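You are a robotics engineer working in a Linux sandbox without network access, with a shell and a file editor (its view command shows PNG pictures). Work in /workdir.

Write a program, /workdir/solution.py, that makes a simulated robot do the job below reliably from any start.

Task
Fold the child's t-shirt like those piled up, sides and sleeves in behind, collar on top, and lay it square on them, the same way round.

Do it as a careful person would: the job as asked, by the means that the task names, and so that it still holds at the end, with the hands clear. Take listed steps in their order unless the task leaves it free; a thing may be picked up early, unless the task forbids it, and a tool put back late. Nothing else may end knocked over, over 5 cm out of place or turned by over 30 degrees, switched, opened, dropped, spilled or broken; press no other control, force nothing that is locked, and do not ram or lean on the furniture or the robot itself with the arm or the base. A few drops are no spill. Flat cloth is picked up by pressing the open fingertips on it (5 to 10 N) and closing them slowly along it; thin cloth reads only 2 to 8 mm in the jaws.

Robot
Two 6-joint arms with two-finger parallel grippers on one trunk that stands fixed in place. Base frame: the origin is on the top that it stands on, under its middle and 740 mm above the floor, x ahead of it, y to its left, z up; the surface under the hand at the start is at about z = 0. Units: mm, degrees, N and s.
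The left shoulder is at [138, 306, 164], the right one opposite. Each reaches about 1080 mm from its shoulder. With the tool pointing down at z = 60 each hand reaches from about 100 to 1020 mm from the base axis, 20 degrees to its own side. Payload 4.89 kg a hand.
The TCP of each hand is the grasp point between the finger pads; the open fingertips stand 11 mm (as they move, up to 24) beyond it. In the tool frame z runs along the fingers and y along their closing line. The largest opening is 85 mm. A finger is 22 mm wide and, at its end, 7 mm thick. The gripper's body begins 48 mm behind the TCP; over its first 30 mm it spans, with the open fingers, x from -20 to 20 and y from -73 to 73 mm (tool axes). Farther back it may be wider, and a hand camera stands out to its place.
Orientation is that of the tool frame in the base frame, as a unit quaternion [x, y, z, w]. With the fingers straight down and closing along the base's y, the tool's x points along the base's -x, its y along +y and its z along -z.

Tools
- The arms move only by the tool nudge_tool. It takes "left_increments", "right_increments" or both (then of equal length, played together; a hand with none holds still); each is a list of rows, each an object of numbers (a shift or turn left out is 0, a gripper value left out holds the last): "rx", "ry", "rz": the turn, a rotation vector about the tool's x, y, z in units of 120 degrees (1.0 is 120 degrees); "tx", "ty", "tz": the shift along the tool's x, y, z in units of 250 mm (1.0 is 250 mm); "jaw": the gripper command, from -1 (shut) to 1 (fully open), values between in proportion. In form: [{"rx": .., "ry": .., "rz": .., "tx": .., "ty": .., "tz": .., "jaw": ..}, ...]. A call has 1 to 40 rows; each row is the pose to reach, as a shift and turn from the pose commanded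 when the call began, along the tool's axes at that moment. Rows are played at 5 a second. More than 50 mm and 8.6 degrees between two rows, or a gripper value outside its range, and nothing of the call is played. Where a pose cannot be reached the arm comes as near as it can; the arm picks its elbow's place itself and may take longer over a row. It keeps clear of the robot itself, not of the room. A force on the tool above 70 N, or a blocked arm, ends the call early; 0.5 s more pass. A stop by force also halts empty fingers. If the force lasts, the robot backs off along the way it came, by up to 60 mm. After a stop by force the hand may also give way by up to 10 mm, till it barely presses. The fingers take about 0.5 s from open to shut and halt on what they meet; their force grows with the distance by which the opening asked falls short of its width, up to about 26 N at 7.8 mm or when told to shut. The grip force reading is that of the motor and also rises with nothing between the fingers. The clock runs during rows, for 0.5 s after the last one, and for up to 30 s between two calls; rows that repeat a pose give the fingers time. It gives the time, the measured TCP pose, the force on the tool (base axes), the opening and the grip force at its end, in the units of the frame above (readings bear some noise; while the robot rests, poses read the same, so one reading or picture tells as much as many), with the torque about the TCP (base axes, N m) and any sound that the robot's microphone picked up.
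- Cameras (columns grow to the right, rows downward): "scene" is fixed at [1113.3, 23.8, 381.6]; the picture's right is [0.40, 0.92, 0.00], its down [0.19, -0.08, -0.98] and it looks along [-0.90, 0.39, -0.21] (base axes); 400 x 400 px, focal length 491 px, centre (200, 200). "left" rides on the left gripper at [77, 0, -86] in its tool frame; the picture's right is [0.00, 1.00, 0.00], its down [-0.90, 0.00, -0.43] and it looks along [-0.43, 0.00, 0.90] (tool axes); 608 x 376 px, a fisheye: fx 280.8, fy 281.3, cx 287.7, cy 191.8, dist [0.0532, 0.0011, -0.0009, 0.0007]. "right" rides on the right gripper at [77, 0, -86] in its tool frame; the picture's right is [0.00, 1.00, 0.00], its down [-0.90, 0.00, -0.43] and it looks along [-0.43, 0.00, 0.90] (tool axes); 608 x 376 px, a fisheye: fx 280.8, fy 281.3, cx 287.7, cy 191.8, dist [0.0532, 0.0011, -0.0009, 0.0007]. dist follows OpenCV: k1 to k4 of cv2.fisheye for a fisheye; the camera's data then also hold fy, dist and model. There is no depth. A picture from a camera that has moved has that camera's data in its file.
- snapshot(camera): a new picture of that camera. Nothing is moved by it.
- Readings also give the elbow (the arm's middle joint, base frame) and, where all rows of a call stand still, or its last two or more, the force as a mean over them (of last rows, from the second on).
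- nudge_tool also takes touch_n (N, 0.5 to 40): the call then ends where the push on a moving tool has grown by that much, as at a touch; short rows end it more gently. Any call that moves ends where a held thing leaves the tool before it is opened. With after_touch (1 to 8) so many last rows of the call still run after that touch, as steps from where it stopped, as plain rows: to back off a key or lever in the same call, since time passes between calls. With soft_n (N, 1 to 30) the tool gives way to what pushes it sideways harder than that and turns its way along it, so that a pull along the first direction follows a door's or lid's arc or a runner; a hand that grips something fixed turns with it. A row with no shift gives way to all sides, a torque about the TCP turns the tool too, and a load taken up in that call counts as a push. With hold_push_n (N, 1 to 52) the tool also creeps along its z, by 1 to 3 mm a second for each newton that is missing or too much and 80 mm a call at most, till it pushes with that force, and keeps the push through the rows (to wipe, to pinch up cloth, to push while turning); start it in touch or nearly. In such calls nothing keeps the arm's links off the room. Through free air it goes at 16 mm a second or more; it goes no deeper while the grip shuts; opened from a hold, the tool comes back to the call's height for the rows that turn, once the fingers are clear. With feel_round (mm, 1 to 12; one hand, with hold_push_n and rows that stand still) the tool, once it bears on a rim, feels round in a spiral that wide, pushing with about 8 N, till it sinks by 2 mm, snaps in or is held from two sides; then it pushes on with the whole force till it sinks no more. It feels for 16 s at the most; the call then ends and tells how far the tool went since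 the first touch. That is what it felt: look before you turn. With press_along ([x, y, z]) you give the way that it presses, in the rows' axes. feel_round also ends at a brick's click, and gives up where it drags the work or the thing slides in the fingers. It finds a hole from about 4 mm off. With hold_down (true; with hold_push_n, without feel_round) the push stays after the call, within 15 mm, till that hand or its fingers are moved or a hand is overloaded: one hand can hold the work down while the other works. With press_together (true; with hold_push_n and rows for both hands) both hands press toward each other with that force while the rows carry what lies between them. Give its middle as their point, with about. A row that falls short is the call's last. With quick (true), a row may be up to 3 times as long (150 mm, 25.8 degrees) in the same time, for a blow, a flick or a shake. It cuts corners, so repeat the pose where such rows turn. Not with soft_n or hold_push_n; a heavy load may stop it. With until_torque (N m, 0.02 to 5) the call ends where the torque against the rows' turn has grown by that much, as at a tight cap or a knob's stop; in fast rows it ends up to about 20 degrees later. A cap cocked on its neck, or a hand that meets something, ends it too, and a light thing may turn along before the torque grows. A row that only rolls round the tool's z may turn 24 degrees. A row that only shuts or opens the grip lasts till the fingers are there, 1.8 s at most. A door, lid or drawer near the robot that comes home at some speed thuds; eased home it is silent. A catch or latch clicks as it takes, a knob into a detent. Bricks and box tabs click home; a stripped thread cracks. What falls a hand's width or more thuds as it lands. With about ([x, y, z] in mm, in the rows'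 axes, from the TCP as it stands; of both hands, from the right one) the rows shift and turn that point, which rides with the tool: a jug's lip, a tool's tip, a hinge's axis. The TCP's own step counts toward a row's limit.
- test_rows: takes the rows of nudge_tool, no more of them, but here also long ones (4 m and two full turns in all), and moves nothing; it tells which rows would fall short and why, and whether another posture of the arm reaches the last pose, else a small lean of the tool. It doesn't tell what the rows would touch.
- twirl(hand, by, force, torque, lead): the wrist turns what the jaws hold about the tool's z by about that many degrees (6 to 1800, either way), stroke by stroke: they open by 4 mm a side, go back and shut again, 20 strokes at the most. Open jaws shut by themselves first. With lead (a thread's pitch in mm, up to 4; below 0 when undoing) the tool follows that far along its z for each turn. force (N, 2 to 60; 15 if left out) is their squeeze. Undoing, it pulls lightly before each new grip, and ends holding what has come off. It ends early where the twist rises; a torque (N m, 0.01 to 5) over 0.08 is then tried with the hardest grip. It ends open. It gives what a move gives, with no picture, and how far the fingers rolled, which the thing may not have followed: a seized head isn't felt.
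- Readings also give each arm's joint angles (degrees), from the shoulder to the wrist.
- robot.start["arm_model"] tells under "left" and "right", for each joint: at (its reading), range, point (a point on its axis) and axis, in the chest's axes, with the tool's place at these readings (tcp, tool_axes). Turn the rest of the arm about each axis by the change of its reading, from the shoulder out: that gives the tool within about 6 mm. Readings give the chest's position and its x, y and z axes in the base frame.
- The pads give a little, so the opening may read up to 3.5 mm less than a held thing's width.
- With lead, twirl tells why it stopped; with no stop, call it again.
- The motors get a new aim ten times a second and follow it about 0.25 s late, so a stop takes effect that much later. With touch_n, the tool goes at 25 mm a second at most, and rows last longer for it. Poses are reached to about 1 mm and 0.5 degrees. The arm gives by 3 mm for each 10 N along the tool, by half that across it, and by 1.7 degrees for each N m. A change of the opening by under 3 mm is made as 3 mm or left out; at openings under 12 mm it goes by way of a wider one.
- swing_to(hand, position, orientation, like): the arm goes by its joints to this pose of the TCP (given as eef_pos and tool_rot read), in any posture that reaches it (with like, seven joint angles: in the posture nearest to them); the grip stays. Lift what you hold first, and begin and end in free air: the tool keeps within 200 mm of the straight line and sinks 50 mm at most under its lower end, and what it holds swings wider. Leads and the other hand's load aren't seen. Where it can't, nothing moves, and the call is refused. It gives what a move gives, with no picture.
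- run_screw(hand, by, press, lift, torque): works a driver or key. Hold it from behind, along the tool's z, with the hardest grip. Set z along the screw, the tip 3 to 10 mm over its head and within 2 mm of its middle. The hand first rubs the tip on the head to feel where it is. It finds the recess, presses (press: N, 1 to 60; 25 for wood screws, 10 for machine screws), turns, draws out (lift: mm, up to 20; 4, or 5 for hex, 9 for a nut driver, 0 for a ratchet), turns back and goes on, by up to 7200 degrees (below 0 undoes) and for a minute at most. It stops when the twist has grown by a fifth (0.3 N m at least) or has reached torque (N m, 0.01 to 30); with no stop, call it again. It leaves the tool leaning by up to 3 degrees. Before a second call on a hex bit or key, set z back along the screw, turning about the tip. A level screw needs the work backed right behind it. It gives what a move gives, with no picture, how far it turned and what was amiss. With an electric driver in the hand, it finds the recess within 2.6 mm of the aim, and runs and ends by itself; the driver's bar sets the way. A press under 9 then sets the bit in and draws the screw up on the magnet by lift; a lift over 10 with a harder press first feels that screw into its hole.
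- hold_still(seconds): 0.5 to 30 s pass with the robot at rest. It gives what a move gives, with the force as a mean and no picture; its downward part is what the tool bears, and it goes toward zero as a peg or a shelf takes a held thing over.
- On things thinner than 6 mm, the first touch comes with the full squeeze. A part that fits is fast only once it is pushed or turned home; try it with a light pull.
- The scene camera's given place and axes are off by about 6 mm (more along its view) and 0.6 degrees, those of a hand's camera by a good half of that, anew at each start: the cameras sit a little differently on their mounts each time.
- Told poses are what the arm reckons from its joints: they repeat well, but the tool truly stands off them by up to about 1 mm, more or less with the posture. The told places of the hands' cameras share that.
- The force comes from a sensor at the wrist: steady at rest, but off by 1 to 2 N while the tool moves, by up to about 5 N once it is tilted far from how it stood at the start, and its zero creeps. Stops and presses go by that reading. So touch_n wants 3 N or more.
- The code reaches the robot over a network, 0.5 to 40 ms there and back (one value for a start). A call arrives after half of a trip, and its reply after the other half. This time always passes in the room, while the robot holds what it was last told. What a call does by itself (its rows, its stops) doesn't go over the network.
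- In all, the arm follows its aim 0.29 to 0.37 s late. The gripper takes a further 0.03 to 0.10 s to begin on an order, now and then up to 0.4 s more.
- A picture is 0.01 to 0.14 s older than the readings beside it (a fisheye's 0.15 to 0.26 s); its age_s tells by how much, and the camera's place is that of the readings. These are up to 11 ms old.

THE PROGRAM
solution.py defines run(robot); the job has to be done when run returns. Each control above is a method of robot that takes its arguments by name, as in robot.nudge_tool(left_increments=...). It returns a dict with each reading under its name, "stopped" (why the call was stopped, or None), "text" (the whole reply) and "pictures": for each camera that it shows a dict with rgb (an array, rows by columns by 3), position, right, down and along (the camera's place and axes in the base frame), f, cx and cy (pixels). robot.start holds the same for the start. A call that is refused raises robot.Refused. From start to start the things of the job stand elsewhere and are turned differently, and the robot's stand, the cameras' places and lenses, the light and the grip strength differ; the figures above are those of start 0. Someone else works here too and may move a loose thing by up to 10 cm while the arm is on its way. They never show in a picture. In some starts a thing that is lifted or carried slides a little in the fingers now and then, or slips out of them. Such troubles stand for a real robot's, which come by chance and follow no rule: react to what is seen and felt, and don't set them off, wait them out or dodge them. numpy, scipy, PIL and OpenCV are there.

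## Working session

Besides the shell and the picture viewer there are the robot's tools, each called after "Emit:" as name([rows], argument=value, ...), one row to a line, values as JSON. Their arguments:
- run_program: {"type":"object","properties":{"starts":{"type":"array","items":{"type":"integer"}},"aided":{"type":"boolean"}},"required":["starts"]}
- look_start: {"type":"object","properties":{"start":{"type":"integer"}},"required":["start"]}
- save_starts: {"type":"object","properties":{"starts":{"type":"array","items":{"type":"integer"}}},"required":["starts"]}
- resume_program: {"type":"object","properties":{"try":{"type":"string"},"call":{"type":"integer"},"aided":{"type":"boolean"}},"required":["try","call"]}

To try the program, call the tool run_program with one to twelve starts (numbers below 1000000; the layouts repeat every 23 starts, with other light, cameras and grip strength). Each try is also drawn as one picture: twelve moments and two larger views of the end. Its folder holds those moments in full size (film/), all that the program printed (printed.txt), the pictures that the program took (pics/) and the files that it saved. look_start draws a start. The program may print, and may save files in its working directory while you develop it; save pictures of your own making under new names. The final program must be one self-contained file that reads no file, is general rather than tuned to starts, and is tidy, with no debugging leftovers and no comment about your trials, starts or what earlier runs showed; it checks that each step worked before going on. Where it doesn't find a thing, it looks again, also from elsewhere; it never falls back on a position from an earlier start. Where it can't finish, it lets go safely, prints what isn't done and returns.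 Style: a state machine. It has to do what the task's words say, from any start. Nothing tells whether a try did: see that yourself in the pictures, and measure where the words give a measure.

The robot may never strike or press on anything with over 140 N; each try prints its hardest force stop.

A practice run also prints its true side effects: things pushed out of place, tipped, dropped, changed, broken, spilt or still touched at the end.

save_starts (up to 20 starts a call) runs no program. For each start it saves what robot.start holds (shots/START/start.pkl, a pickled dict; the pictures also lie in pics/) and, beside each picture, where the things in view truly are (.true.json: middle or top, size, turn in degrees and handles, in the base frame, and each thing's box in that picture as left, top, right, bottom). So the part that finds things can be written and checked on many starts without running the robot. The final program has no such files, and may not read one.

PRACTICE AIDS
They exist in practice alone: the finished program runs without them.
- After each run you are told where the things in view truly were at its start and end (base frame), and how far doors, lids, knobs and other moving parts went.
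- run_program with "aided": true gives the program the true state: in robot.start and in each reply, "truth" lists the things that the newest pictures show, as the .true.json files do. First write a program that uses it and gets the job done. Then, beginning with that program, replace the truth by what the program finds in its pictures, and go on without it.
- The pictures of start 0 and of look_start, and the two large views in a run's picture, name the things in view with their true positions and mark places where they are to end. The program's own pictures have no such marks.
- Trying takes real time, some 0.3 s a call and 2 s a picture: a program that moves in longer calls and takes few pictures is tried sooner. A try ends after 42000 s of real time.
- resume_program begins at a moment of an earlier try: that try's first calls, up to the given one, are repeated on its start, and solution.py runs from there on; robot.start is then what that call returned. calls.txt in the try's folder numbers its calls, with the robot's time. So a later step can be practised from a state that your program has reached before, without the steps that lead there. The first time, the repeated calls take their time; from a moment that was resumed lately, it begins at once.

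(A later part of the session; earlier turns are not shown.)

```bash
cd /workdir; cat src/20_arms*
```

```text
# ---------------------------------------------------------------- the arms

HANDS = ("left", "right")
OTHER = {"left": "right", "right": "left"}
SIDE = {"left": 1, "right": -1}
SHOULDER = {"left": np.array([60.0, 420.0, 164.0]), "right": np.array([60.0, -420.0, 164.0])}
UPPER_ARM, FOREARM, WRIST_OFFSET, WRIST_LINK, HAND_LENGTH = 425.0, 392.0, 134.0, 100.0, 266.0
FINGERTIP = 24.0
OPEN, THINNEST, THICKEST = 85.0, 0.9, 18.0  # openings: the widest, and the range that means cloth is held
ROW_SHIFT, ROW_TURN = 46.0, 8.0
TRAVEL_HEIGHT = 130.0
FINGERS_DOWN = Rotation.from_quat([0, 1, 0, 0])
ROOMY, TIGHT = 18.0, -3.0  # the margin that the arms should have, and the least that they may have
# Spheres (x, y, z, radius) that cover the post between the arms.
TRUNK = np.array([[-20, 0, 20, 76], [-15, 0, 85, 60]] + [[-25, 0, z, 30] for z in range(140, 1000, 45)], float)


def pose(place, z, yaw=0.0, lean=(0.0, 0.0)):
    return np.array([place[0], place[1], z, yaw, lean[0], lean[1]], float)


def raised(hand_pose, z):
    return pose(hand_pose, z, hand_pose[3], hand_pose[4:])


def swing(lean):
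    lean = np.asarray(lean, float)
    return Rotation.from_rotvec(at_height(left_of(lean), 0.0), degrees=True)


def orientation(poses):
    yaw = poses[..., 3:4] * np.array([0.0, 0.0, 1.0])
    return swing(poses[..., 4:]) * Rotation.from_rotvec(yaw, degrees=True) * FINGERS_DOWN


def finger_reach(width):
    """How far the fingertips stand beyond the TCP at an opening."""
    return 11.0 + 0.92 * (math.sqrt(57.15 ** 2 - (width / 2 - 4.9) ** 2) - 43.0)


def arm_shape(hand, poses, width=45.0):
    """Spheres (n, k, 4) that cover an arm at these poses, and how far each is within reach."""
    axes = orientation(poses).as_matrix()
    x, y, z = axes[..., 0], axes[..., 1], axes[..., 2]
    tip, shoulder = poses[:, :3], SHOULDER[hand]
    wrist = tip - HAND_LENGTH * z
    radius = length(wrist[:, :2] - shoulder[:2])
    bearing = heading(wrist - shoulder) + SIDE[hand] * np.degrees(
        np.arcsin(WRIST_OFFSET / np.maximum(radius, WRIST_OFFSET)))
    ahead = at_height(towards(bearing), 0.0)
    inward = -SIDE[hand] * at_height(towards(bearing + 90), 0.0)
    link = unit(np.cross(z, -SIDE[hand] * inward))
    knee = wrist - WRIST_LINK * link
    span = knee - WRIST_OFFSET * inward - shoulder
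    out, far = (span * ahead).sum(-1), length(span)
    rise = np.arctan2(span[:, 2], out) + np.arccos(np.clip(
        (far ** 2 + UPPER_ARM ** 2 - FOREARM ** 2) / (2 * far * UPPER_ARM), -1, 1))
    elbow = shoulder + UPPER_ARM * at_height(ahead * np.cos(rise)[:, None], np.sin(rise))
    roll = np.degrees(np.arctan2(-(link * y).sum(-1), -(link * x).sum(-1)))
    roll = poses[:, 3] - bearing + wrap(roll - poses[:, 3] + bearing)
    slack = np.minimum.reduce([UPPER_ARM + FOREARM - 5 - far, far - 140, radius - WRIST_OFFSET - 25,
                               3 * (172 - abs(roll)), 3 * (165 - abs(bearing)), 3 * (68 - length(poses[:, 4:]))])
    rods = [(shoulder - [0, 0, 130] + 0 * tip, shoulder + 0 * tip, 95, 3),
            (shoulder + 60 * inward, shoulder + 140 * inward, 88, 3),
            (0.8 * shoulder + 0.2 * elbow + 138 * inward, 0.15 * shoulder + 0.85 * elbow + 138 * inward, 66, 5),
            (elbow + 155 * inward, elbow + 30 * inward, 92, 3),
            (0.85 * elbow + 0.15 * (shoulder + span), shoulder + span, 48, 6),
            (shoulder + span, knee, 38, 3),
            (knee - 50 * link, wrist, 35, 3),
            (wrist - 15 * z, tip - 105 * z, 47, 5),
            (tip - 129 * z + 76 * x, tip - 125 * z + 55 * x, 23, 2),
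            (tip - 86 * z - (width / 2 + 20) * y, tip - 86 * z + (width / 2 + 20) * y, 25, 3),
            (tip - 38 * z - (width / 2 + 4) * y, tip - 38 * z + (width / 2 + 4) * y, 15, 2),
            (tip - 12 * z - width / 2 * y, tip - 12 * z + width / 2 * y, 13, 2)]
    spheres = [np.column_stack([a + (b - a) * part, np.full(len(tip), size)])
               for a, b, size, count in rods for part in np.linspace(0, 1, count)]
    return np.stack(spheres, 1), slack


def gap(first, second):
    """The least distance between two sets of spheres, for each pose."""
    a, b = first[..., :3], np.swapaxes(second[..., :3], -1, -2)
    apart = np.sqrt(abs((a * a).sum(-1)[..., :, None] + (b * b).sum(-2)[..., None, :] - 2 * a @ b))
    return ((apart - second[..., None, :, 3]).min(-1) - first[..., 3]).min(-1)


def own_room(hand, poses, width=45.0):
    """The spheres of one arm and its margin to its limits, to itself, to the trunk and to its fingertips' level."""
    spheres, slack = arm_shape(hand, poses, width)
    to_itself = gap(spheres[:, 23:], spheres[:, :10])
    to_level = (spheres[:, 20:-4, 2] - spheres[:, 20:-4, 3]).min(1) - poses[:, 2] + 12
    return spheres, np.minimum.reduce([slack, to_itself, gap(spheres[:, 6:], TRUNK), to_level])


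def margins(paths, width=45.0):
    """The margins of both arms along paths of equal length."""
    (left, left_room), (right, right_room) = (own_room(h, np.atleast_2d(paths[h]), width) for h in HANDS)
    return np.minimum(np.minimum(left_room, right_room), gap(left, right))


def parked(hand):
    return pose((400, 520 * SIDE[hand]), 380)


def rows_through(keys, shift=ROW_SHIFT):
    """Split the key poses of some hands into rows that the robot accepts."""
    count = max(len(path) for path in keys.values())
    keys = {h: np.array(list(path) + [path[-1]] * (count - len(path))) for h, path in keys.items()}
    at = []
    for k in range(count - 1):
        steps = [path[k + 1] - path[k] for path in keys.values()]
        needed = max(max((length(s[:3]) + 0.5 * length(s[4:])) / shift, length(s[3:]) * 1.05 / ROW_TURN)
                     for s in steps)
        at.extend(k + np.arange(1, math.ceil(max(needed, 1)) + 1) / math.ceil(max(needed, 1)))
    return {h: np.column_stack([np.interp(at, range(count), c) for c in path.T]) for h, path in keys.items()}


def thinned(poses, most):
    return poses[np.linspace(len(poses) - 1, 0, min(len(poses), most)).round().astype(int)[::-1]]


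def increments(start, poses):
    """Poses as the robot wants them: shifts and turns from a start, along the tool's axes there."""
    both = np.vstack([start, poses])
    turns = orientation(both)
    tcp = both[:, :3] - turns.apply([0, 0, FINGERTIP])
    angles = (turns[0].inv() * turns).as_rotvec(degrees=True)
    for k in range(1, len(angles)):
        if length(angles[k] - angles[k - 1]) > 180:
            angles[k] -= 360 * unit(angles[k])
    steps = np.hstack([turns[0].inv().apply(tcp - tcp[0]) / 250, angles / 120])[1:]
    return [dict(zip(("tx", "ty", "tz", "rx", "ry", "rz"), step.tolist())) for step in steps]


class Arms:
    """Moves both hands through poses and keeps track of what was commanded."""

    def __init__(self, robot):
        self.robot = robot
        self.reading = robot.start
        self.shut = dict.fromkeys(HANDS, False)
        self.aim, self.way_back = {}, {}
        self.chance = np.random.default_rng(0)
        for hand in HANDS:
            self.aim[hand] = self.measured(hand)

    def measured(self, hand):
        """The pose of a hand by the last reading."""
        turn = Rotation.from_quat(self.reading[hand + "_tool_rot"])
        along = turn.apply([0, 0, 1])
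        lean = -unit(along[:2]) * math.degrees(math.acos(np.clip(-along[2], -1, 1)))
        yaw = heading((swing(lean).inv() * turn).apply([-1, 0, 0]))
        tip = np.array(self.reading[hand + "_eef_pos"]) + FINGERTIP * along
        bearing = heading(tip - SHOULDER[hand])
        near = self.aim[hand][3] if hand in self.aim else bearing
        return pose(tip, tip[2], near + wrap(yaw - near), lean)

    def width(self, hand):
        return self.reading[hand + "_width"]

    def holds(self, hand, least=THINNEST):
        return self.shut[hand] and least < self.width(hand) < THICKEST

    def play(self, rows, jaws=None, **options):
        """Send rows of poses, with an opening (one, or one a row) for some hands; returns why it stopped."""
        count = len(next(iter(rows.values())))
        for first in range(0, count, 40):
            part, call = slice(first, first + 40), {}
            for hand, poses in rows.items():
                call[hand + "_increments"] = increments(self.aim[hand], poses[part])
                if jaws and hand in jaws:
                    for row, width in zip(call[hand + "_increments"], np.broadcast_to(jaws[hand], count)[part]):
                        row["jaw"] = float(2 * width / OPEN - 1)
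                        self.shut[hand] = width == 0
            try:
                self.reading = self.robot.nudge_tool(**call, **options)
            except self.robot.Refused as refusal:
                return "the move was refused: %s" % refusal
            stopped = self.reading["stopped"]
            for hand, poses in rows.items():
                self.aim[hand] = poses[part][-1]
                reached = self.measured(hand)
                if length(reached[:3] - self.aim[hand][:3]) > 10:
                    stopped = stopped or "the %s hand fell short" % hand
            if stopped:
                self.aim.update({hand: self.measured(hand) for hand in rows})
                return stopped
        return None

    def move(self, keys, jaws=None, shift=ROW_SHIFT, **options):
        """Move through key poses in straight lines; any stop that was not asked for is a setback."""
        rows = rows_through({h: [self.aim[h], *path] for h, path in keys.items()}, shift)
        stopped = self.play(rows, jaws, **options)
        if stopped and not ("touch_n" in options and "as was asked" in stopped):
            raise Setback(stopped)
        return bool(stopped)

    def routes(self, goals):
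        """Rows that take the hands to their goals over the cloth, those with most room for the arms first."""
        goals = {h: goals.get(h, self.aim[h]) for h in HANDS}
        moving = [h for h in HANDS if length(goals[h] - self.aim[h]) > 1]
        above, end = ({h: raised(p[h], max(p[h][2], TRAVEL_HEIGHT)) if h in moving else p[h] for h in HANDS}
                      for p in (self.aim, goals))
        ways_out = [[above]]
        if self.way_back:
            back = {**above, **{h: self.way_back[h] for h in moving if h in self.way_back}}
            ways_out += [[back], [above, back]]
        routes = []
        for way_out in ways_out:
            start = way_out[-1]
            aside = {h: parked(h) if h in moving else start[h] for h in HANDS}
            detours = [[]] + [[{**start, h: end[h]}] for h in moving] + [[aside]]
            for hand in moving:
                upright = pose(start[hand] + 0.3 * (end[hand] - start[hand]) + [60, 0, 0, 0, 0, 0], 330, start[hand][3])
                detours += [[{**start, hand: aside[hand]}, {**end, hand: aside[hand]}],
                            [{**start, hand: aside[hand]}, aside], [{**start, hand: upright}]]
            routes += [[self.aim, *way_out, *detour, end, goals] for detour in detours]
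        tight = []
        for stops in sorted(routes, key=len):
            stops = [b for a, b in zip(stops, stops[1:]) if any(length(a[h] - b[h]) > 1 for h in HANDS)] or [goals]
            rows = rows_through({h: [self.aim[h]] + [stop[h] for stop in stops] for h in HANDS})
            lack = np.maximum(ROOMY - margins(rows), 0)
            if lack.any():
                tight.append(((lack ** 2).sum() + len(lack), rows))
            else:
                yield rows
        yield from (rows for _, rows in sorted(tight, key=lambda route: route[0]))

    def would_follow(self, rows):
        """Ask the robot whether its arms could follow rows of poses from where they are."""
        call = {hand + "_increments": [dict(row, jaw=0.0) for row in increments(self.aim[hand], thinned(poses, 40))]
                for hand, poses in rows.items()}
        try:
            return "fall short" not in self.robot.test_rows(**call)["text"]
        except self.robot.Refused:
            return True

    def can_follow(self, paths):
        """Whether the arms could get to the start of these paths and follow them."""
        count = max(len(path) for path in paths.values())
        paths = {h: paths.get(h, np.tile(parked(h), (count, 1))) for h in HANDS}
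        route = next(self.routes({h: paths[h][0] for h in HANDS}))
        return self.would_follow({h: np.vstack([thinned(route[h], 41 - count), paths[h][1:]]) for h in HANDS})

    def travel(self, goals, jaws=None):
        """Take the hands to their goals; jaws that open do so at the end."""
        rows = next(filter(self.would_follow, itertools.islice(self.routes(goals), 12)), None)
        if rows is None:
            raise Setback("the arms find no way to their goals")
        late = np.arange(len(rows["left"]), 0, -1) <= 2
        self.way_back = {}
        stopped = self.play(rows, {h: np.where(late, width, min(max(self.width(h), 30), width))
                                   for h, width in (jaws or {}).items()})
        if stopped:
            raise Setback(stopped)

    def make_room(self):
        """If the arms are hemmed in, raise, shift and lean the hands a little, whichever way frees them most."""
        if margins(self.aim)[0] >= 2 * ROOMY:
            return
        low, high = [-60, -60, 0, -15, -15, -15], [60, 60, 50, 15, 15, 15]
        steps = {hand: self.chance.uniform(low, high, (400, 6)) for hand in HANDS}
        room = sum(np.minimum(margins({h: self.aim[h] + part * steps[h] for h in HANDS}), 60) for part in (0.1, 0.4, 1))
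        for number in np.argsort(-room)[:20]:
            rows = rows_through({h: [self.aim[h], self.aim[h] + steps[h][number]] for h in HANDS})
            if self.would_follow(rows):
                self.play(rows)
                return
```

```bash
cd /workdir; cat src/30_camera* src/40_scene*; ls dev; ls runs | tail -50
```

```text
# ---------------------------------------------------------------- pictures

class Picture:
    """A picture of a hand camera, with the pixels that show the robot itself marked."""

    def __init__(self, data, hand, poses, widths):
        self.rgb = np.asarray(data["rgb"], np.float32)
        self.place = np.array(data["position"], float)
        self.axes = np.array([data["right"], data["down"], data["along"]], float)
        self.focal = np.array([data["f"], data.get("fy", data["f"])])
        self.centre = np.array([data["cx"], data["cy"]])
        self.distortion = np.array(data["dist"], float)
        self.clear = np.ones(self.rgb.shape[:2], np.uint8)
        self.hide_fingers(poses[hand], widths[hand])
        self.hide_spheres(TRUNK)
        for arm in HANDS:
            spheres = arm_shape(arm, poses[arm][None], widths[arm])[0][0]
            self.hide_spheres(spheres[:20] if arm == hand else spheres)

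    def pixels(self, points):
        """Where points in space appear through the fisheye lens."""
        ray = (np.asarray(points, float) - self.place) @ self.axes.T
        off_axis = length(ray[..., :2]) + 1e-9
        angle = np.arctan2(off_axis, ray[..., 2])
        bent = angle * np.polyval([*self.distortion[::-1], 1], np.minimum(angle, 1.5) ** 2)
        return self.centre + self.focal * ray[..., :2] * (bent / off_axis)[..., None]

    def hide(self, points):
        cv2.fillConvexPoly(self.clear, cv2.convexHull(self.pixels(points).round().astype(np.int32)), 0)

    def hide_fingers(self, hand_pose, width):
        turn, tip = orientation(hand_pose), finger_reach(width) - FINGERTIP
        boxes = [((-24, 24), (-45, 45), (-100, -72))]
        for side in (-1, 1):
            inner = side * width / 2
            boxes.append(((-14, 14), (inner - 3 * side, inner + 13 * side), (tip - 45, tip + 3)))
            boxes.append(((-20, 20), (inner - 4 * side, inner + 30 * side), (-80, tip - 44)))
        for box in boxes:
            grid = list(itertools.product(*(np.linspace(a, b, 3) for a, b in box)))
            self.hide(hand_pose[:3] + turn.apply(grid))

    def hide_spheres(self, spheres):
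        ring = towards(np.arange(0, 360, 30))
        for sphere in spheres:
            sight = sphere[:3] - self.place
            radius = min(1.3 * sphere[3] + 8, 0.35 * sphere[3] + 52)
            if unit(sight) @ self.axes[2] > 0.1 and length(sight) > 1.3 * radius:
                across = unit(np.cross(sight, self.axes[0] + 0.01 * self.axes[1]))
                self.hide(sphere[:3] + radius * ring @ [across, np.cross(unit(sight), across)])


class Plan:
    """The table seen from straight above: a square of cells, rows along x and columns along y."""

    def __init__(self, centre, half, cell=2.0):
        self.cell = cell
        self.corner = np.asarray(centre, float)[:2] - half
        self.size = int(2 * half / cell)
        self.points = self.place(np.stack(np.mgrid[:self.size, :self.size], -1))

    def place(self, cells):
        return self.corner + np.asarray(cells, float) * self.cell

    def cells(self, points):
        return (np.asarray(points, float) - self.corner) / self.cell

    def sample(self, image, points, outside=0.0):
        cells = np.moveaxis(self.cells(np.atleast_2d(points)), -1, 0)
        return ndimage.map_coordinates(np.asarray(image, np.float32), cells, order=1, cval=outside)

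    def fill(self, *polygons):
        mask = np.zeros((self.size, self.size), np.uint8)
        for polygon in polygons:
            cv2.fillPoly(mask, [(self.cells(polygon)[:, ::-1] * 8).round().astype(np.int32)], 1, shift=3)
        return mask > 0

    def outline(self, mask):
        contours, _ = cv2.findContours(mask.astype(np.uint8), cv2.RETR_EXTERNAL, cv2.CHAIN_APPROX_NONE)
        return self.place(max(contours, key=cv2.contourArea)[:, 0, ::-1])

    def depth(self, mask):
        """The distance to the edge of a mask: positive inside, negative outside."""
        inside, outside = (np.minimum(cv2.distanceTransform(m.astype(np.uint8), cv2.DIST_L2, 5), self.size)
                           for m in (mask, ~mask))
        return np.where(mask, inside - 0.5, 0.5 - outside) * self.cell

    def project(self, picture, z):
        """What a picture shows at height z: colours, and where nothing hides them."""
        u, v = np.moveaxis(picture.pixels(at_height(self.points, z)).astype(np.float32), -1, 0)
        return (cv2.remap(picture.rgb, u, v, cv2.INTER_LINEAR, borderMode=cv2.BORDER_REPLICATE),
                cv2.remap(picture.clear, u, v, cv2.INTER_NEAREST) > 0)


def disc(radius):
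    return cv2.getStructuringElement(cv2.MORPH_ELLIPSE, (2 * int(radius) + 1,) * 2)


def grown(mask, radius):
    return cv2.dilate(mask.astype(np.uint8), disc(radius)) > 0


def opened(mask, radius):
    return cv2.morphologyEx(mask.astype(np.uint8), cv2.MORPH_OPEN, disc(radius)) > 0


def patches(mask, least):
    """The connected parts of a mask that have at least so many cells, largest first."""
    count, labels, stats, _ = cv2.connectedComponentsWithStats(mask.astype(np.uint8))
    return [labels == k for k in sorted(range(1, count), key=lambda k: -stats[k, 4]) if stats[k, 4] >= least]


def colour_masks(rgb):
    """Masks of the cloth as a whole and of the red and the yellow half of the kite printed on its chest."""
    red, green, blue = np.moveaxis(cv2.GaussianBlur(rgb, (0, 0), 0.7), -1, 0)
    total = red + green + blue + 20
    teal = opened((blue - red > 0.04 * total) & (green - red > 0.02 * total), 1)
    near = grown(teal, 12) & (red > 90)
    reds = opened(near & (red - green > 0.18 * total), 1)
    yellows = opened(near & ~reds & (np.minimum(red, green) - blue > 0.14 * total), 1)
    cloth = cv2.morphologyEx((teal | reds | yellows).astype(np.uint8), cv2.MORPH_CLOSE, disc(2))
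    return ndimage.binary_fill_holes(cloth), reds, yellows


# ---------------------------------------------------------------- the table and the pile

def mirrored(half):
    """A whole outline from its right half, which runs from the bottom to the top."""
    half = np.array(half, float)
    return np.vstack([half, half[::-1] * [-1, 1]])


class Frame:
    """Where a shirt-shaped thing lies: its own y points to the collar."""

    def __init__(self, origin, collar):
        self.origin, self.collar = np.array(origin, float), float(wrap(collar))

    def place(self, points):
        return self.origin + turned(points, self.collar - 90)

    def own(self, points):
        return turned(np.asarray(points, float) - self.origin, 90 - self.collar)


# A folded shirt of the pile in its own frame: its size, the pile's height, its outline and the place of its print.
PILE_SIZE, PILE_TOP = np.array([180.0, 199.0]), 41.0
PILE_OUTLINE = mirrored([(68, -94), (82, -83), (85, 58), (76, 73), (52, 83), (45, 92), (20, 84), (1, 82)])
PILE_KITE = np.array([0.0, -10.0])


def find_table(pictures, known):
    """The table's edges as (outward normal, offset): straight edges at z = 0 in two pictures or more."""
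    plan, edges = Plan((450, 0), 880, 4.0), []
    for picture in pictures:
        rgb, clear = plan.project(picture, 0.0)
        clear = ~grown(~clear | colour_masks(rgb)[0], 5)
        smooth = cv2.GaussianBlur(np.log(rgb + 15), (0, 0), 1.2)
        dx, dy = np.gradient(smooth, axis=(0, 1))
        xx, yy, xy = (cv2.blur((a * b).sum(-1), (3, 3)) for a, b in ((dx, dx), (dy, dy), (dx, dy)))
        strength = np.sqrt(np.hypot(xx - yy, 2 * xy))
        keep = clear & (strength > 0.012)
        edges.append((plan.points[keep], heading(np.column_stack([(xx - yy)[keep], 2 * xy[keep]])) / 2,
                      np.minimum(strength[keep] / 0.04, 1)))
    offsets = np.arange(-400, 1300, 4.0)
    support = np.zeros((360, len(offsets) - 1))
    for angle in range(360):
        votes = []
        for points, normal, weight in edges:
            along = abs(wrap(normal - angle, 180)) < 10
            votes.append(np.histogram(points[along] @ towards(angle), offsets, weights=weight[along])[0])
        votes = np.sort(ndimage.gaussian_filter1d(np.array(votes), 1, axis=1), axis=0)
        support[angle] = votes[-2] * (offsets[:-1] > (known @ towards(angle)).max() + 40)
    first = int(np.argmax(support.max(1).reshape(4, 90).sum(0)))
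    table = []
    for angle in range(first, 360, 90):
        votes = support[angle]
        peaks = np.nonzero((votes >= max(20, 0.45 * votes.max())) & (votes == ndimage.maximum_filter1d(votes, 9)))[0]
        if len(peaks):
            table.append((towards(angle), offsets[peaks[0]] + 2))
    return table


def table_margin(table, points):
    return np.min([np.full(points.shape[:-1], 1000.0)] + [offset - points @ normal for normal, offset in table], 0)


def pile_margin(pile, points):
    beyond = abs(pile.own(points)) - PILE_SIZE / 2
    return length(np.maximum(beyond, 0)) + np.minimum(beyond.max(-1), 0)


class Sight:
    """The cloth that a picture shows at a height, laid out on a plan."""

    def __init__(self, picture, centre, half, z):
        self.picture, self.z = picture, z
        self.plan = Plan(centre, half)
        rgb, clear = self.plan.project(picture, z)
        self.cloth, self.reds, self.yellows = (mask & clear for mask in colour_masks(rgb))
        self.clear = ~grown(~clear, 2)
        self.keep(self.cloth)

    def keep(self, mask):
        self.cloth = mask
        self.depth = self.plan.depth(mask)

    def keep_largest(self, allowed=True):
        """Keep only the largest piece of cloth where it is allowed; returns whether there is one."""
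        parts = patches(opened(self.cloth & allowed, 1), 1000)
        if parts:
            self.keep(parts[0])
        return bool(parts)

    def points(self):
        return self.plan.points[self.cloth]

    def depth_at(self, points):
        return self.plan.sample(self.depth, points, -50)

    def shows(self, points):
        return self.plan.sample(self.clear, points) > 0.9

    def behind(self, points):
        """Where points in space appear on the plan."""
        eye = self.picture.place
        return eye[:2] + (points[:, :2] - eye[:2]) * ((eye[2] - self.z) / (eye[2] - points[:, 2]))[:, None]

    def kites(self, least=300):
        """The frames of the kite prints with so many mm2 of each half in view; the yellow is on the wearer's right."""
        kites = []
        for patch in patches(grown((self.reds | self.yellows) & self.cloth, 1), 2 * least / self.plan.cell ** 2):
            halves = [self.plan.points[patch & colour] for colour in (self.reds, self.yellows)]
            if min(len(half) for half in halves) * self.plan.cell ** 2 > least:
                red, yellow = (half.mean(0) for half in halves)
                kites.append(Frame((red + yellow) / 2, heading(yellow - red) - 90))
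        return kites

    def settle(self, rim, guess, turns=(0,)):
        """Fit the points of a rim to the cloth's edge; returns their frame and the share that matches."""
        def misses(p):
            points = Frame(guess.origin + p[:2], guess.collar + p[2]).place(rim)
            return self.depth_at(points) * self.shows(points)

        def slopes(p):
            return np.column_stack([misses(p + step) - misses(p - step) for step in 0.5 * np.eye(3)])

        best = min((optimize.least_squares(misses, [0.0, 0.0, turn], slopes, loss="cauchy", f_scale=4,
                                           x_scale=5, max_nfev=25, xtol=1e-3) for turn in turns),
                   key=lambda result: result.cost)
        frame = Frame(guess.origin + best.x[:2], guess.collar + best.x[2])
        return frame, np.mean((abs(best.fun) < 8) & self.shows(frame.place(rim)))


def find_piles(sight):
    """Whatever looks like a folded shirt, as (frame, share of its outline that matches)."""
    found = []
    for kite in sight.kites():
        frame, match = sight.settle(resample(PILE_OUTLINE, 6), Frame(kite.place(-PILE_KITE), kite.collar), (-10, 0, 10))
        if match > 0.4 and length(frame.own(kite.origin) - PILE_KITE) < 25:
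            found.append((frame, match))
    return found


b1.py
b2.py
b3.py
b4.py
b5.py
b6.py
b7.py
base.py
e1.py
e2.py
e3.py
e4.py
film.py
fin.py
fin2.py
fin2b.py
fin3.py
hooks.py
hooks_tail.py
log.py
m1.txt
m2.txt
m4.py
mk.sh
mock.py
overview.py
prof.py
reach.py
solution_023.py
solution_025.py
src_009
src_014
src_016
src_018
src_019
src_021
src_022
src_023
src_025
t1.py
t10.py
t11.py
t12.py
t13.py
t14.py
t15.py
t16.py
t17.py
t18.py
t19.py
t2.py
t20.py
t21.py
t22.py
t23.py
t24.py
t25.py
t26.py
t27.py
t28.py
t29.py
t3.py
t30.py
t31.py
t32.py
t33.py
t34.py
t35.py
t36.py
t37.py
t38.py
t39.py
t4.py
t40.py
t41.py
t42.py
t43.py
t44.py
t45.py
t46.py
t5.py
t6.py
t7.py
t8.py
t9.py
v.py
x1.py
x2.py
x3.py
x4.py
x5.py
021_start276
021_start278
021_start280
021_start281
021_start283
021_start288
021_start291
021_start295
021_start310
021_start312
021_start333
021_start335
022_start347
022_start350
022_start351
022_start354
022_start355
022_start356
022_start357
022_start358
022_start360
022_start362
022_start366
022_start379
023_start391
023_start392
023_start394
023_start395
023_start397
023_start398
023_start400
023_start402
023_start404
023_start406
023_start409
023_start412
024_start409
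025_start416
025_start419
025_start422
025_start424
025_start425
025_start426
025_start427
025_start428
025_start431
025_start433
025_start434
025_start436
026_start425
```

```bash
cd /workdir; diff -r src dev/src_025 && echo same; cat dev/t45.py; echo ------; cat dev/t46.py; echo -----; cat dev/fin3.py; echo ----; cat dev/t43.py
```

```text
same
from fin3 import *
import os
H={391:(-40,35),392:(-25,27),394:(-35,22),395:(-34,83),397:(-45,105),398:(-31,53),400:(-40,47),402:(-75,58),404:(-45,55),406:(-35,78),409:(-60,42),412:(-35,35),416:(-41,59),419:(-41,22),422:(-28,51),424:(-45,47),425:(-99,50),426:(-97,54),427:(-69,56),428:(-45,52),431:(-56,33),433:(-43,31),434:(-52,80),436:(-81,24)}
rows=[]
for r in sorted(os.listdir('/workdir/runs')):
    if r[:3] not in('023','025'): continue
    s=int(r[9:]); F,seq=pile_seq(r); fs=pics(r); k0=[f.split('/')[-1] for f in fs].index(seq[0].name); row=[]
    for f in fs[:k0][::-1]:
        P=P_of(f)
        if P.place[2]<500: continue
        c=P.place[:2]-P.axes[2,:2]*P.place[2]/P.axes[2,2]
        S=Sight(P,c,420,8)
        if not S.keep_largest(pile_margin(F,S.plan.points)>25): continue
        K=S.kites()
        if not K: continue
        try: B=Box(S,K[0])
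        except ValueError: continue
        row.append((S,B))
        if B.length>300: break
    S,B=row[-1]; Q=B.frame.own(S.points())-[B.kite[0],0]
    lv=[(round(Q[abs(Q[:,1]-y)<8,0].min()),round(Q[abs(Q[:,1]-y)<8,0].max())) for y in (20,180,320)]
    Bh=row[0][1]; S=Sight(seq[1],F.origin,260,57); S.keep_largest(); Bp=Box(S,S.kites()[0]); Qp=Frame(Bp.frame.place((Bp.kite[0],0)),Bp.frame.collar).own(S.points()); Qf=F.own(S.points())
    print(s,s%23,'strip',lv,'L%.0f'%B.length,'half b%.0f w%.0f k%.0f L%.0f'%(Bh.base,Bh.base+Bh.flare,Bh.kite[0],Bh.length),'pile b%.0f w%.0f [%.0f %.0f] L%.0f'%(Bp.base,Bp.base+Bp.flare,Qp[:,0].min(),Qp[:,0].max(),Bp.length),'hem',H[s],'bot-nom %.0f top-nom %.0f'%(Qf[:,1].min()+Bh.length/2,Qf[:,1].max()-Bh.length/2))
    rows.append([lv[0][1]-lv[0][0],lv[1][1]-lv[1][0],lv[2][1]-lv[2][0],Bh.base,Bh.base+Bh.flare,Bp.base,Bp.base+Bp.flare,H[s][1]-H[s][0]])
R=np.array(rows); print('hem waist sh halfbase halfw pilebase pilew hemspread'); print(R.mean(0).round(),R.std(0).round()); print(np.corrcoef(R.T).round(2))
------
from fin3 import *
import os
for r in sorted(os.listdir('/workdir/runs')):
    if r[:3] not in('023','025'): continue
    s=int(r[9:])
    if s%23 in (0,1,2,3,4,7,8,10,14,16): continue
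    F,seq=pile_seq(r); fs=pics(r); k0=[f.split('/')[-1] for f in fs].index(seq[0].name)
    for f in fs[:k0][::-1]:
        P=P_of(f)
        if P.place[2]>500: break
    c=P.place[:2]-P.axes[2,:2]*P.place[2]/P.axes[2,2]; S=Sight(P,c,420,14); S.keep_largest(pile_margin(F,S.plan.points)>25); B=Box(S,S.kites()[0])
    m=best_move(stacking(Packet(B.frame,B.base,B.length),F))
    S=Sight(seq[1],F.origin,260,57); S.keep_largest(); Q=F.own(S.points()); off=5 if r[:3]=='025' else 8
    rel=lambda v: turned(v,90-F.collar).round().astype(int).tolist()
    print(s,s%23,'merit %.0f'%m.merit,'stroke',m.carries['left'].stroke,{h[0]:('pinch',turned(c.keys[0,4:],90-B.frame.collar).round().astype(int).tolist(),'end',rel(c.keys[-1,4:]),'dyaw',round(c.keys[-1,3]-c.keys[0,3]-wrap(F.collar-B.frame.collar))) for h,c in m.carries.items()},'L%.0f bot %.0f top %.0f'%(B.length,Q[:,1].min()+B.length/2-off,Q[:,1].max()-B.length/2-off),'cam off',B.frame.own(P.place[:2]).round())
-----
from v import *
import json,re
from PIL import Image
def P_of(f):
    d=json.load(open(f[:-4]+'.json')); P=Picture.__new__(Picture)
    P.rgb=np.asarray(Image.open(f).convert('RGB'),np.float32); P.place=np.array(d['position']); P.axes=np.array([d['right'],d['down'],d['along']])
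    P.focal=np.array([d['f'],d.get('fy',d['f'])]); P.centre=np.array([d['cx'],d['cy']]); P.distortion=np.array(d['dist']); P.clear=np.ones(P.rgb.shape[:2],np.uint8); P.name=f.split('/')[-1]
    return P
def pics(r): return [f for f in sorted(glob.glob(f'/workdir/runs/{r}/pics/*.png'),key=lambda f:int(f.split('/')[-1].split('_')[0])) if 'scene' not in f]
def up(P,F,z,R,res,lab='',cy=0):
    g=np.stack(np.meshgrid(np.arange(-R,R,res),np.arange(R,-R,-res)+cy),-1); W=F.place(g)
    u,v=np.moveaxis(P.pixels(at_height(W,z)).astype(np.float32),-1,0); im=u8(cv2.remap(P.rgb,u,v,cv2.INTER_CUBIC)*1.3)
    cv2.putText(im,lab,(3,15),0,.5,(255,255,0)); return im
def pile_seq(r):
    fs=pics(r); last=P_of(fs[-1]); seq=[]
    for f in fs[::-1]:
        P=P_of(f)
        if P.place[2]<500 and length(P.place-last.place)<120: seq.append(P)
        elif seq and P.place[2]>500: break
    seq=seq[::-1]; P=seq[0]
    F=min(find_piles(Sight(P,P.place[:2],400,PILE_TOP-5)),key=lambda p:length(p[0].origin-P.place[:2]))[0]
    F=max(find_piles(Sight(P,F.origin,260,PILE_TOP-5)),key=lambda p:p[1])[0]
    return F,seq
if __name__=='__main__':
  ims=[]
  for s in sys.argv[2:]:
    r=f'{sys.argv[1]}_start{s}'; F,seq=pile_seq(r); R=140; res=.7; P=seq[-1]
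    im=up(P,F,57,R,res,s)
    def q(p): return (int((p[0]+R)/res),int((R-p[1])/res))
    cv2.rectangle(im,q((-90,99.5)),q((90,-99.5)),(255,255,0),1); ims.append(im)
    S=Sight(P,F.origin,260,57); S.keep_largest(); Q=F.own(S.points()); K=S.kites()[0]; B=Box(S,K)
    print(s,'pile',F.origin.round(),round(F.collar),'pats',len(seq)-2,'beyond (l,b,r,t)',np.r_[-Q.min(0)-PILE_SIZE/2,Q.max(0)-PILE_SIZE/2].round().astype(int).tolist(),'size',np.ptp(Q,axis=0).round()+2,'base %.0f kite %.0f exc %.0f lack %.0f turn %.0f'%(B.base,B.kite[0],B.excess,B.lack,wrap(B.frame.collar-F.collar)))
  sheet(ims,4)
----
from fin3 import *
ims=[]
for s in sys.argv[2:]:
    r=f'{sys.argv[1]}_start{s}'; F,seq=pile_seq(r); fs=pics(r); k0=[f.split('/')[-1] for f in fs].index(seq[0].name); row=[]
    for f in fs[:k0][::-1]:
        P=P_of(f)
        if P.place[2]<500: continue
        c=P.place[:2]-P.axes[2,:2]*P.place[2]/P.axes[2,2]
        S=Sight(P,c,420,10)
        if not S.keep_largest(pile_margin(F,S.plan.points)>25): continue
        K=S.kites()
        if not K: continue
        try: B=Box(S,K[0])
        except ValueError: continue
        row.append((P,B))
        if B.length>300: break
    out=[]
    P,B=row[-1]; im=up(P,Frame(B.frame.place((0,B.length/2)),B.frame.collar),8,210,1.55,s); cv2.putText(im,'b%.0f w%.0f k%.0f l%.0f'%(B.base,B.width,B.kite[0],B.length),(45,15),0,.5,(255,255,255)); out.append(im)
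    P,B=row[0]; im=up(P,Frame(B.frame.place((0,B.length-100)),B.frame.collar),14,130,.96,s); cv2.putText(im,'b%.0f fl%.0f k%.0f l%.0f n%d'%(B.base,B.flare,B.kite[0],B.length,len(row)-1),(45,15),0,.5,(255,255,255)); out.append(im)
    for P in seq[1:5]:
        S=Sight(P,F.origin,260,57); S.keep_largest(); B=Box(S,S.kites()[0]); im=up(P,F,57,130,.96,s); cv2.putText(im,'b%.0f fl%.0f k%.0f l%.0f'%(B.base,B.flare,B.kite[0],B.length),(45,15),0,.5,(255,255,255))
        def q(p): return (int((p[0]+130)/.96),int((130-p[1])/.96))
        cv2.rectangle(im,q((-90,99.5)),q((90,-99.5)),(255,255,0),1); out.append(im)
    ims+=out+[out[0]*0]*(6-len(out))
sheet(ims,6)
```

```bash
cd /workdir; for d in runs/025_start*; do echo "== $d"; cat $d/printed.txt | head -20; done; ls runs/025_start425
```

```text
== runs/025_start416
done: the shirt lies folded on the pile
== runs/025_start419
done: the shirt lies folded on the pile
== runs/025_start422
done: the shirt lies folded on the pile
== runs/025_start424
done: the shirt lies folded on the pile
== runs/025_start425
examine: the arms find no way to their goals
examine: the arms find no way to their goals
examine: the arms find no way to their goals
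examine: the arms find no way to their goals
examine: the arms find no way to their goals
examine: the arms find no way to their goals
examine: the arms find no way to their goals
examine: the arms find no way to their goals
examine: the arms find no way to their goals
examine: the arms find no way to their goals
examine: the arms find no way to their goals
examine: the arms find no way to their goals
examine: the arms find no way to their goals
done: the shirt lies folded on the pile
== runs/025_start426
done: the shirt lies folded on the pile
== runs/025_start427
done: the shirt lies folded on the pile
== runs/025_start428
done: the shirt lies folded on the pile
== runs/025_start431
done: the shirt lies folded on the pile
== runs/025_start433
done: the shirt lies folded on the pile
== runs/025_start434
stack: the right hand holds too little cloth
done: the shirt lies folded on the pile
== runs/025_start436
done: the shirt lies folded on the pile
calls.txt
film
film.png
pics
printed.txt
solution.py
```

```bash
cd /workdir/dev; OMP_NUM_THREADS=1 timeout 550 python t45.py
```

```text
391 0 strip [(-85, 78), (-77, 80), (-92, 79)] L387 half b162 w198 k1 L207 pile b162 w199 [-102 96] L195 hem (-40, 35) bot-nom 4 top-nom -8
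392 1 strip [(-85, 72), (-73, 71), (-83, 66)] L383 half b148 w177 k4 L209 pile b155 w180 [-95 83] L203 hem (-25, 27) bot-nom 7 top-nom 0
394 3 strip [(-89, 78), (-80, 82), (-90, 78)] L392 half b167 w214 k8 L203 pile b168 w202 [-105 95] L195 hem (-35, 22) bot-nom 10 top-nom 3
395 4 strip [(-80, 83), (-73, 81), (-82, 82)] L388 half b159 w192 k1 L209 pile b161 w203 [-97 104] L203 hem (-34, 83) bot-nom 5 top-nom -1
397 6 strip [(-73, 86), (-68, 86), (-81, 85)] L379 half b158 w201 k-4 L207 pile b168 w200 [-89 109] L198 hem (-45, 105) bot-nom 3 top-nom -5
398 7 strip [(-80, 90), (-73, 90), (-81, 86)] L380 half b166 w194 k-5 L203 pile b162 w193 [-92 99] L193 hem (-31, 53) bot-nom 14 top-nom 3
400 9 strip [(-94, 80), (-89, 76), (-92, 74)] L390 half b170 w195 k6 L200 pile b172 w192 [-100 89] L209 hem (-40, 47) bot-nom -3 top-nom 7
402 11 strip [(-81, 79), (-77, 80), (-82, 77)] L384 half b165 w198 k1 L217 pile b158 w217 [-123 93] L208 hem (-75, 58) bot-nom 16 top-nom 10
404 13 strip [(-81, 89), (-81, 88), (-81, 89)] L385 half b178 w216 k3 L220 pile b168 w208 [-107 99] L204 hem (-45, 55) bot-nom 14 top-nom 2
406 15 strip [(-98, 83), (-84, 78), (-90, 78)] L392 half b166 w190 k6 L204 pile b184 w210 [-105 103] L200 hem (-35, 78) bot-nom 4 top-nom -1
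409 18 strip [(-79, 81), (-70, 80), (-84, 84)] L382 half b156 w205 k6 L207 pile b161 w221 [-108 112] L199 hem (-60, 42) bot-nom 5 top-nom 0
412 21 strip [(-92, 69), (-86, 66), (-93, 70)] L386 half b158 w183 k9 L206 pile b166 w204 [-103 99] L202 hem (-35, 35) bot-nom 0 top-nom -1
416 2 strip [(-82, 85), (-73, 86), (-81, 83)] L390 half b164 w199 k2 L217 pile b168 w184 [-90 92] L212 hem (-41, 59) bot-nom 2 top-nom -4
419 5 strip [(-80, 81), (-78, 82), (-88, 86)] L385 half b160 w196 k4 L201 pile b167 w193 [-98 92] L198 hem (-41, 22) bot-nom -4 top-nom 2
422 8 strip [(-82, 85), (-76, 82), (-81, 85)] L387 half b167 w190 k-3 L209 pile b167 w197 [-92 103] L204 hem (-28, 51) bot-nom 2 top-nom 0
424 10 strip [(-96, 83), (-82, 82), (-91, 80)] L390 half b170 w208 k4 L202 pile b172 w223 [-113 108] L196 hem (-45, 47) bot-nom 9 top-nom 1
425 11 strip [(-81, 77), (-83, 86), (-89, 85)] L389 half b172 w210 k15 L209 pile b170 w223 [-135 87] L205 hem (-99, 50) bot-nom 6 top-nom 3
426 12 strip [(-86, 86), (-85, 81), (-91, 80)] L386 half b173 w217 k17 L219 pile b179 w210 [-119 90] L216 hem (-97, 54) bot-nom -7 top-nom -8
427 13 strip [(-83, 98), (-76, 84), (-83, 84)] L385 half b164 w192 k1 L203 pile b175 w216 [-114 100] L198 hem (-69, 56) bot-nom 2 top-nom 0
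428 14 strip [(-84, 80), (-76, 81), (-87, 83)] L391 half b163 w197 k-1 L208 pile b170 w202 [-100 100] L203 hem (-45, 52) bot-nom 4 top-nom -1
431 17 strip [(-86, 73), (-77, 70), (-92, 67)] L378 half b158 w180 k8 L219 pile b153 w187 [-101 85] L208 hem (-56, 33) bot-nom -7 top-nom -16
433 19 strip [(-84, 87), (-79, 83), (-84, 84)] L385 half b169 w198 k3 L218 pile b167 w195 [-99 94] L202 hem (-43, 31) bot-nom -7 top-nom -20
434 20 strip [(-91, 92), (-78, 86), (-85, 87)] L384 half b173 w205 k12 L209 pile b178 w209 [-117 91] L204 hem (-52, 80) bot-nom -1 top-nom -3
436 22 strip [(-84, 80), (-83, 79), (-91, 83)] L380 half b174 w194 k7 L214 pile b165 w193 [-106 85] L201 hem (-81, 24) bot-nom -9 top-nom -20
hem waist sh halfbase halfw pilebase pilew hemspread
[167. 159. 167. 165. 198. 167. 203. 100.] [ 8.  6.  6.  7. 10.  7. 12. 29.]
[[1.   0.57 0.35 0.56 0.25 0.77 0.28 0.16]
 [0.57 1.   0.73 0.92 0.7  0.68 0.37 0.32]
 [0.35 0.73 1.   0.68 0.64 0.58 0.41 0.27]
 [0.56 0.92 0.68 1.   0.67 0.58 0.34 0.33]
 [0.25 0.7  0.64 0.67 1.   0.44 0.55 0.39]
 [0.77 0.68 0.58 0.58 0.44 1.   0.39 0.39]
 [0.28 0.37 0.41 0.34 0.55 0.39 1.   0.56]
 [0.16 0.32 0.27 0.33 0.39 0.39 0.56 1.  ]]
```

```bash
cd /workdir/dev; cat v.py; OMP_NUM_THREADS=1 timeout 550 python t46.py
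```

```text
import sys; sys.path.insert(0,'/workdir')
import glob
exec(''.join(open(f).read() for f in sorted(glob.glob('/workdir/src/*.py'))))
import pickle
def ld(r):
    f=open(f'/workdir/runs/{r}/log.pkl','rb'); L=[]
    while True:
        try: L.append(pickle.load(f))
        except EOFError: break
    return L[0] if isinstance(L[0],list) else L
def tee(truth):
    for t in truth or []:
        if t["name"] == "small t-shirt": return t
class FR:
    def __init__(s,r): s.start=r
def pic(e):
    if isinstance(e,tuple): e=dict(hand=e[1],data=e[2],reading=e[4])
    a=Arms(FR(e['reading']))
    return Picture(e['data'],e['hand'],a.aim,{h:a.width(h) for h in HANDS})
def truth(e): return tee(e[3] if isinstance(e,tuple) else e['truth'])
def u8(im): return np.clip(im,0,255).astype(np.uint8).copy()
def px(plan,p): return tuple(int(round(v)) for v in plan.cells(np.asarray(p)[:2])[::-1])
def poly(im,plan,P,c=(255,255,0),closed=True): cv2.polylines(im,[(plan.cells(P)[:,::-1]*8).round().astype(np.int32)],closed,c,1,cv2.LINE_AA,shift=3)
def centre(e):
    d=e['data']; p=np.array(d['position']); a=np.array(d['along']); c=p[:2]-a[:2]*p[2]/a[2]
    S=Sight(pic(e),c,420,5); ps=patches(S.cloth,1000)
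    if not ps: return c
    m=min(ps,key=lambda m:length(S.plan.points[m].mean(0)-np.array(e.get('where',c)))); P=S.plan.points[m]
    return (P.min(0)+P.max(0))/2
def top(e,c=None,R=270,res=1.5,z=5,lab='',marks=True,gain=1):
    t=truth(e); P=pic(e)
    if c is None: c=t['centre'] if t else centre(e)
    pl=Plan(c,R,res); im,ok=pl.project(P,z); im=u8(im*gain*np.where(ok,1,.6)[...,None])
    if t and marks:
        for p,n in zip(t['own_corners']+[t['neck']],['h0','h1','s2','s3','n']):
            u=px(pl,p); cv2.circle(im,u,2,(255,255,0),-1); cv2.putText(im,n,u,0,.4,(255,255,255))
    cv2.putText(im,str(lab),(3,15),0,.5,(255,255,0))
    return im,pl
def sheet(ims,n,name='a'):
    H=max(i.shape[0] for i in ims); W=max(i.shape[1] for i in ims)
    ims=[np.pad(i,((0,H-i.shape[0]),(0,W-i.shape[1]),(0,0))) for i in ims]
    ims+= [ims[0]*0]*(-len(ims)%n)
    cv2.imwrite(f'/workdir/view/{name}.png',np.vstack([np.hstack(ims[k:k+n]) for k in range(0,len(ims),n)])[:,:,::-1])
def shot(s,h):
    import json
    d=pickle.load(open(f'/workdir/shots/{s}/start.pkl','rb')); th={}
    for c in ['left','right','scene']:
        for t in json.load(open(f'/workdir/shots/{s}/pics/000_{c}.true.json'))['things']: th[t['name']]=t
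    return dict(hand=h,data=d['pictures'][h],reading=d,truth=list(th.values()))
def hand_of(e): return e[1] if isinstance(e,tuple) else e['hand']
def sight_of(e,c=None,z=4):
    t=truth(e); c=c if c is not None else t['centre'][:2]
    S=Sight(pic(e),c,340,z); ps=patches(S.cloth,50)
    S.keep(min(ps,key=lambda m:length(S.plan.points[m]-c).min())); return S
def render(S,gain=1.2,lab=''):
    im,ok=S.plan.project(S.picture,S.z); im=u8(im*gain*np.where(ok,1,.6)[...,None])
    cv2.putText(im,str(lab),(3,15),0,.45,(255,255,0)); return im
397 6 merit -65 stroke 8 {'l': ('pinch', [-15, 0], 'end', [-41, 39], 'dyaw', -5), 'r': ('pinch', [12, 0], 'end', [-4, 46], 'dyaw', 0)} L202 bot -7 top -11 cam off [-51.  85.]
400 9 merit -47 stroke 25.0 {'l': ('pinch', [-23, 0], 'end', [-35, 43], 'dyaw', -13), 'r': ('pinch', [21, 0], 'end', [0, 41], 'dyaw', 0)} L198 bot -12 top -0 cam off [-75. 102.]
402 11 merit -17 stroke 25.0 {'l': ('pinch', [-8, 0], 'end', [-15, 16], 'dyaw', 0), 'r': ('pinch', [-6, 0], 'end', [6, 2], 'dyaw', -9)} L215 bot 8 top 3 cam off [42. 77.]
404 13 merit -38 stroke 25.0 {'l': ('pinch', [-2, 0], 'end', [-18, 13], 'dyaw', 0), 'r': ('pinch', [-8, 0], 'end', [8, 0], 'dyaw', -28)} L218 bot 5 top -5 cam off [42. 74.]
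406 15 merit -35 stroke 25.0 {'l': ('pinch', [-17, 0], 'end', [-34, 43], 'dyaw', -13), 'r': ('pinch', [8, 0], 'end', [-12, -7], 'dyaw', 0)} L202 bot -6 top -8 cam off [-72. 132.]
409 18 merit -38 stroke 25.0 {'l': ('pinch', [-23, 0], 'end', [15, 44], 'dyaw', 16), 'r': ('pinch', [6, 0], 'end', [30, 27], 'dyaw', 17)} L205 bot -4 top -7 cam off [-45.  86.]
412 21 merit -26 stroke 25.0 {'l': ('pinch', [-18, 0], 'end', [-7, 45], 'dyaw', 0), 'r': ('pinch', [9, 0], 'end', [7, 7], 'dyaw', 1)} L204 bot -9 top -7 cam off [-71. 125.]
419 5 merit -29 stroke 8 {'l': ('pinch', [-7, 0], 'end', [5, 36], 'dyaw', -3), 'r': ('pinch', [10, 0], 'end', [16, 19], 'dyaw', 2)} L198 bot -10 top -1 cam off [-45.  77.]
425 11 merit -13 stroke 25.0 {'l': ('pinch', [0, 0], 'end', [-7, 16], 'dyaw', 0), 'r': ('pinch', [0, 0], 'end', [2, -6], 'dyaw', -12)} L207 bot 0 top -1 cam off [77. 89.]
426 12 merit -23 stroke 25.0 {'l': ('pinch', [-10, 0], 'end', [9, 42], 'dyaw', 6), 'r': ('pinch', [10, 0], 'end', [24, 26], 'dyaw', 4)} L217 bot -13 top -12 cam off [-52.  93.]
427 13 merit -15 stroke 25.0 {'l': ('pinch', [8, 0], 'end', [1, 0], 'dyaw', 0), 'r': ('pinch', [-8, 0], 'end', [-1, 0], 'dyaw', 0)} L202 bot -3 top -4 cam off [ 84. 119.]
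431 17 merit -45 stroke 25.0 {'l': ('pinch', [-14, 0], 'end', [12, 50], 'dyaw', 32), 'r': ('pinch', [12, 0], 'end', [31, 43], 'dyaw', 14)} L214 bot -14 top -19 cam off [-51.  90.]
433 19 merit -29 stroke 25.0 {'l': ('pinch', [-16, 0], 'end', [15, 43], 'dyaw', 10), 'r': ('pinch', [11, 0], 'end', [15, 14], 'dyaw', 3)} L216 bot -12 top -24 cam off [-59.  91.]
434 20 merit -34 stroke 25.0 {'l': ('pinch', [-16, 0], 'end', [-34, 43], 'dyaw', -13), 'r': ('pinch', [10, 0], 'end', [-1, 40], 'dyaw', 0)} L208 bot -7 top -8 cam off [-69. 143.]
436 22 merit -35 stroke 25.0 {'l': ('pinch', [-12, 0], 'end', [19, 48], 'dyaw', 20), 'r': ('pinch', [8, 0], 'end', [24, 26], 'dyaw', 2)} L212 bot -15 top -24 cam off [-67.  96.]
```

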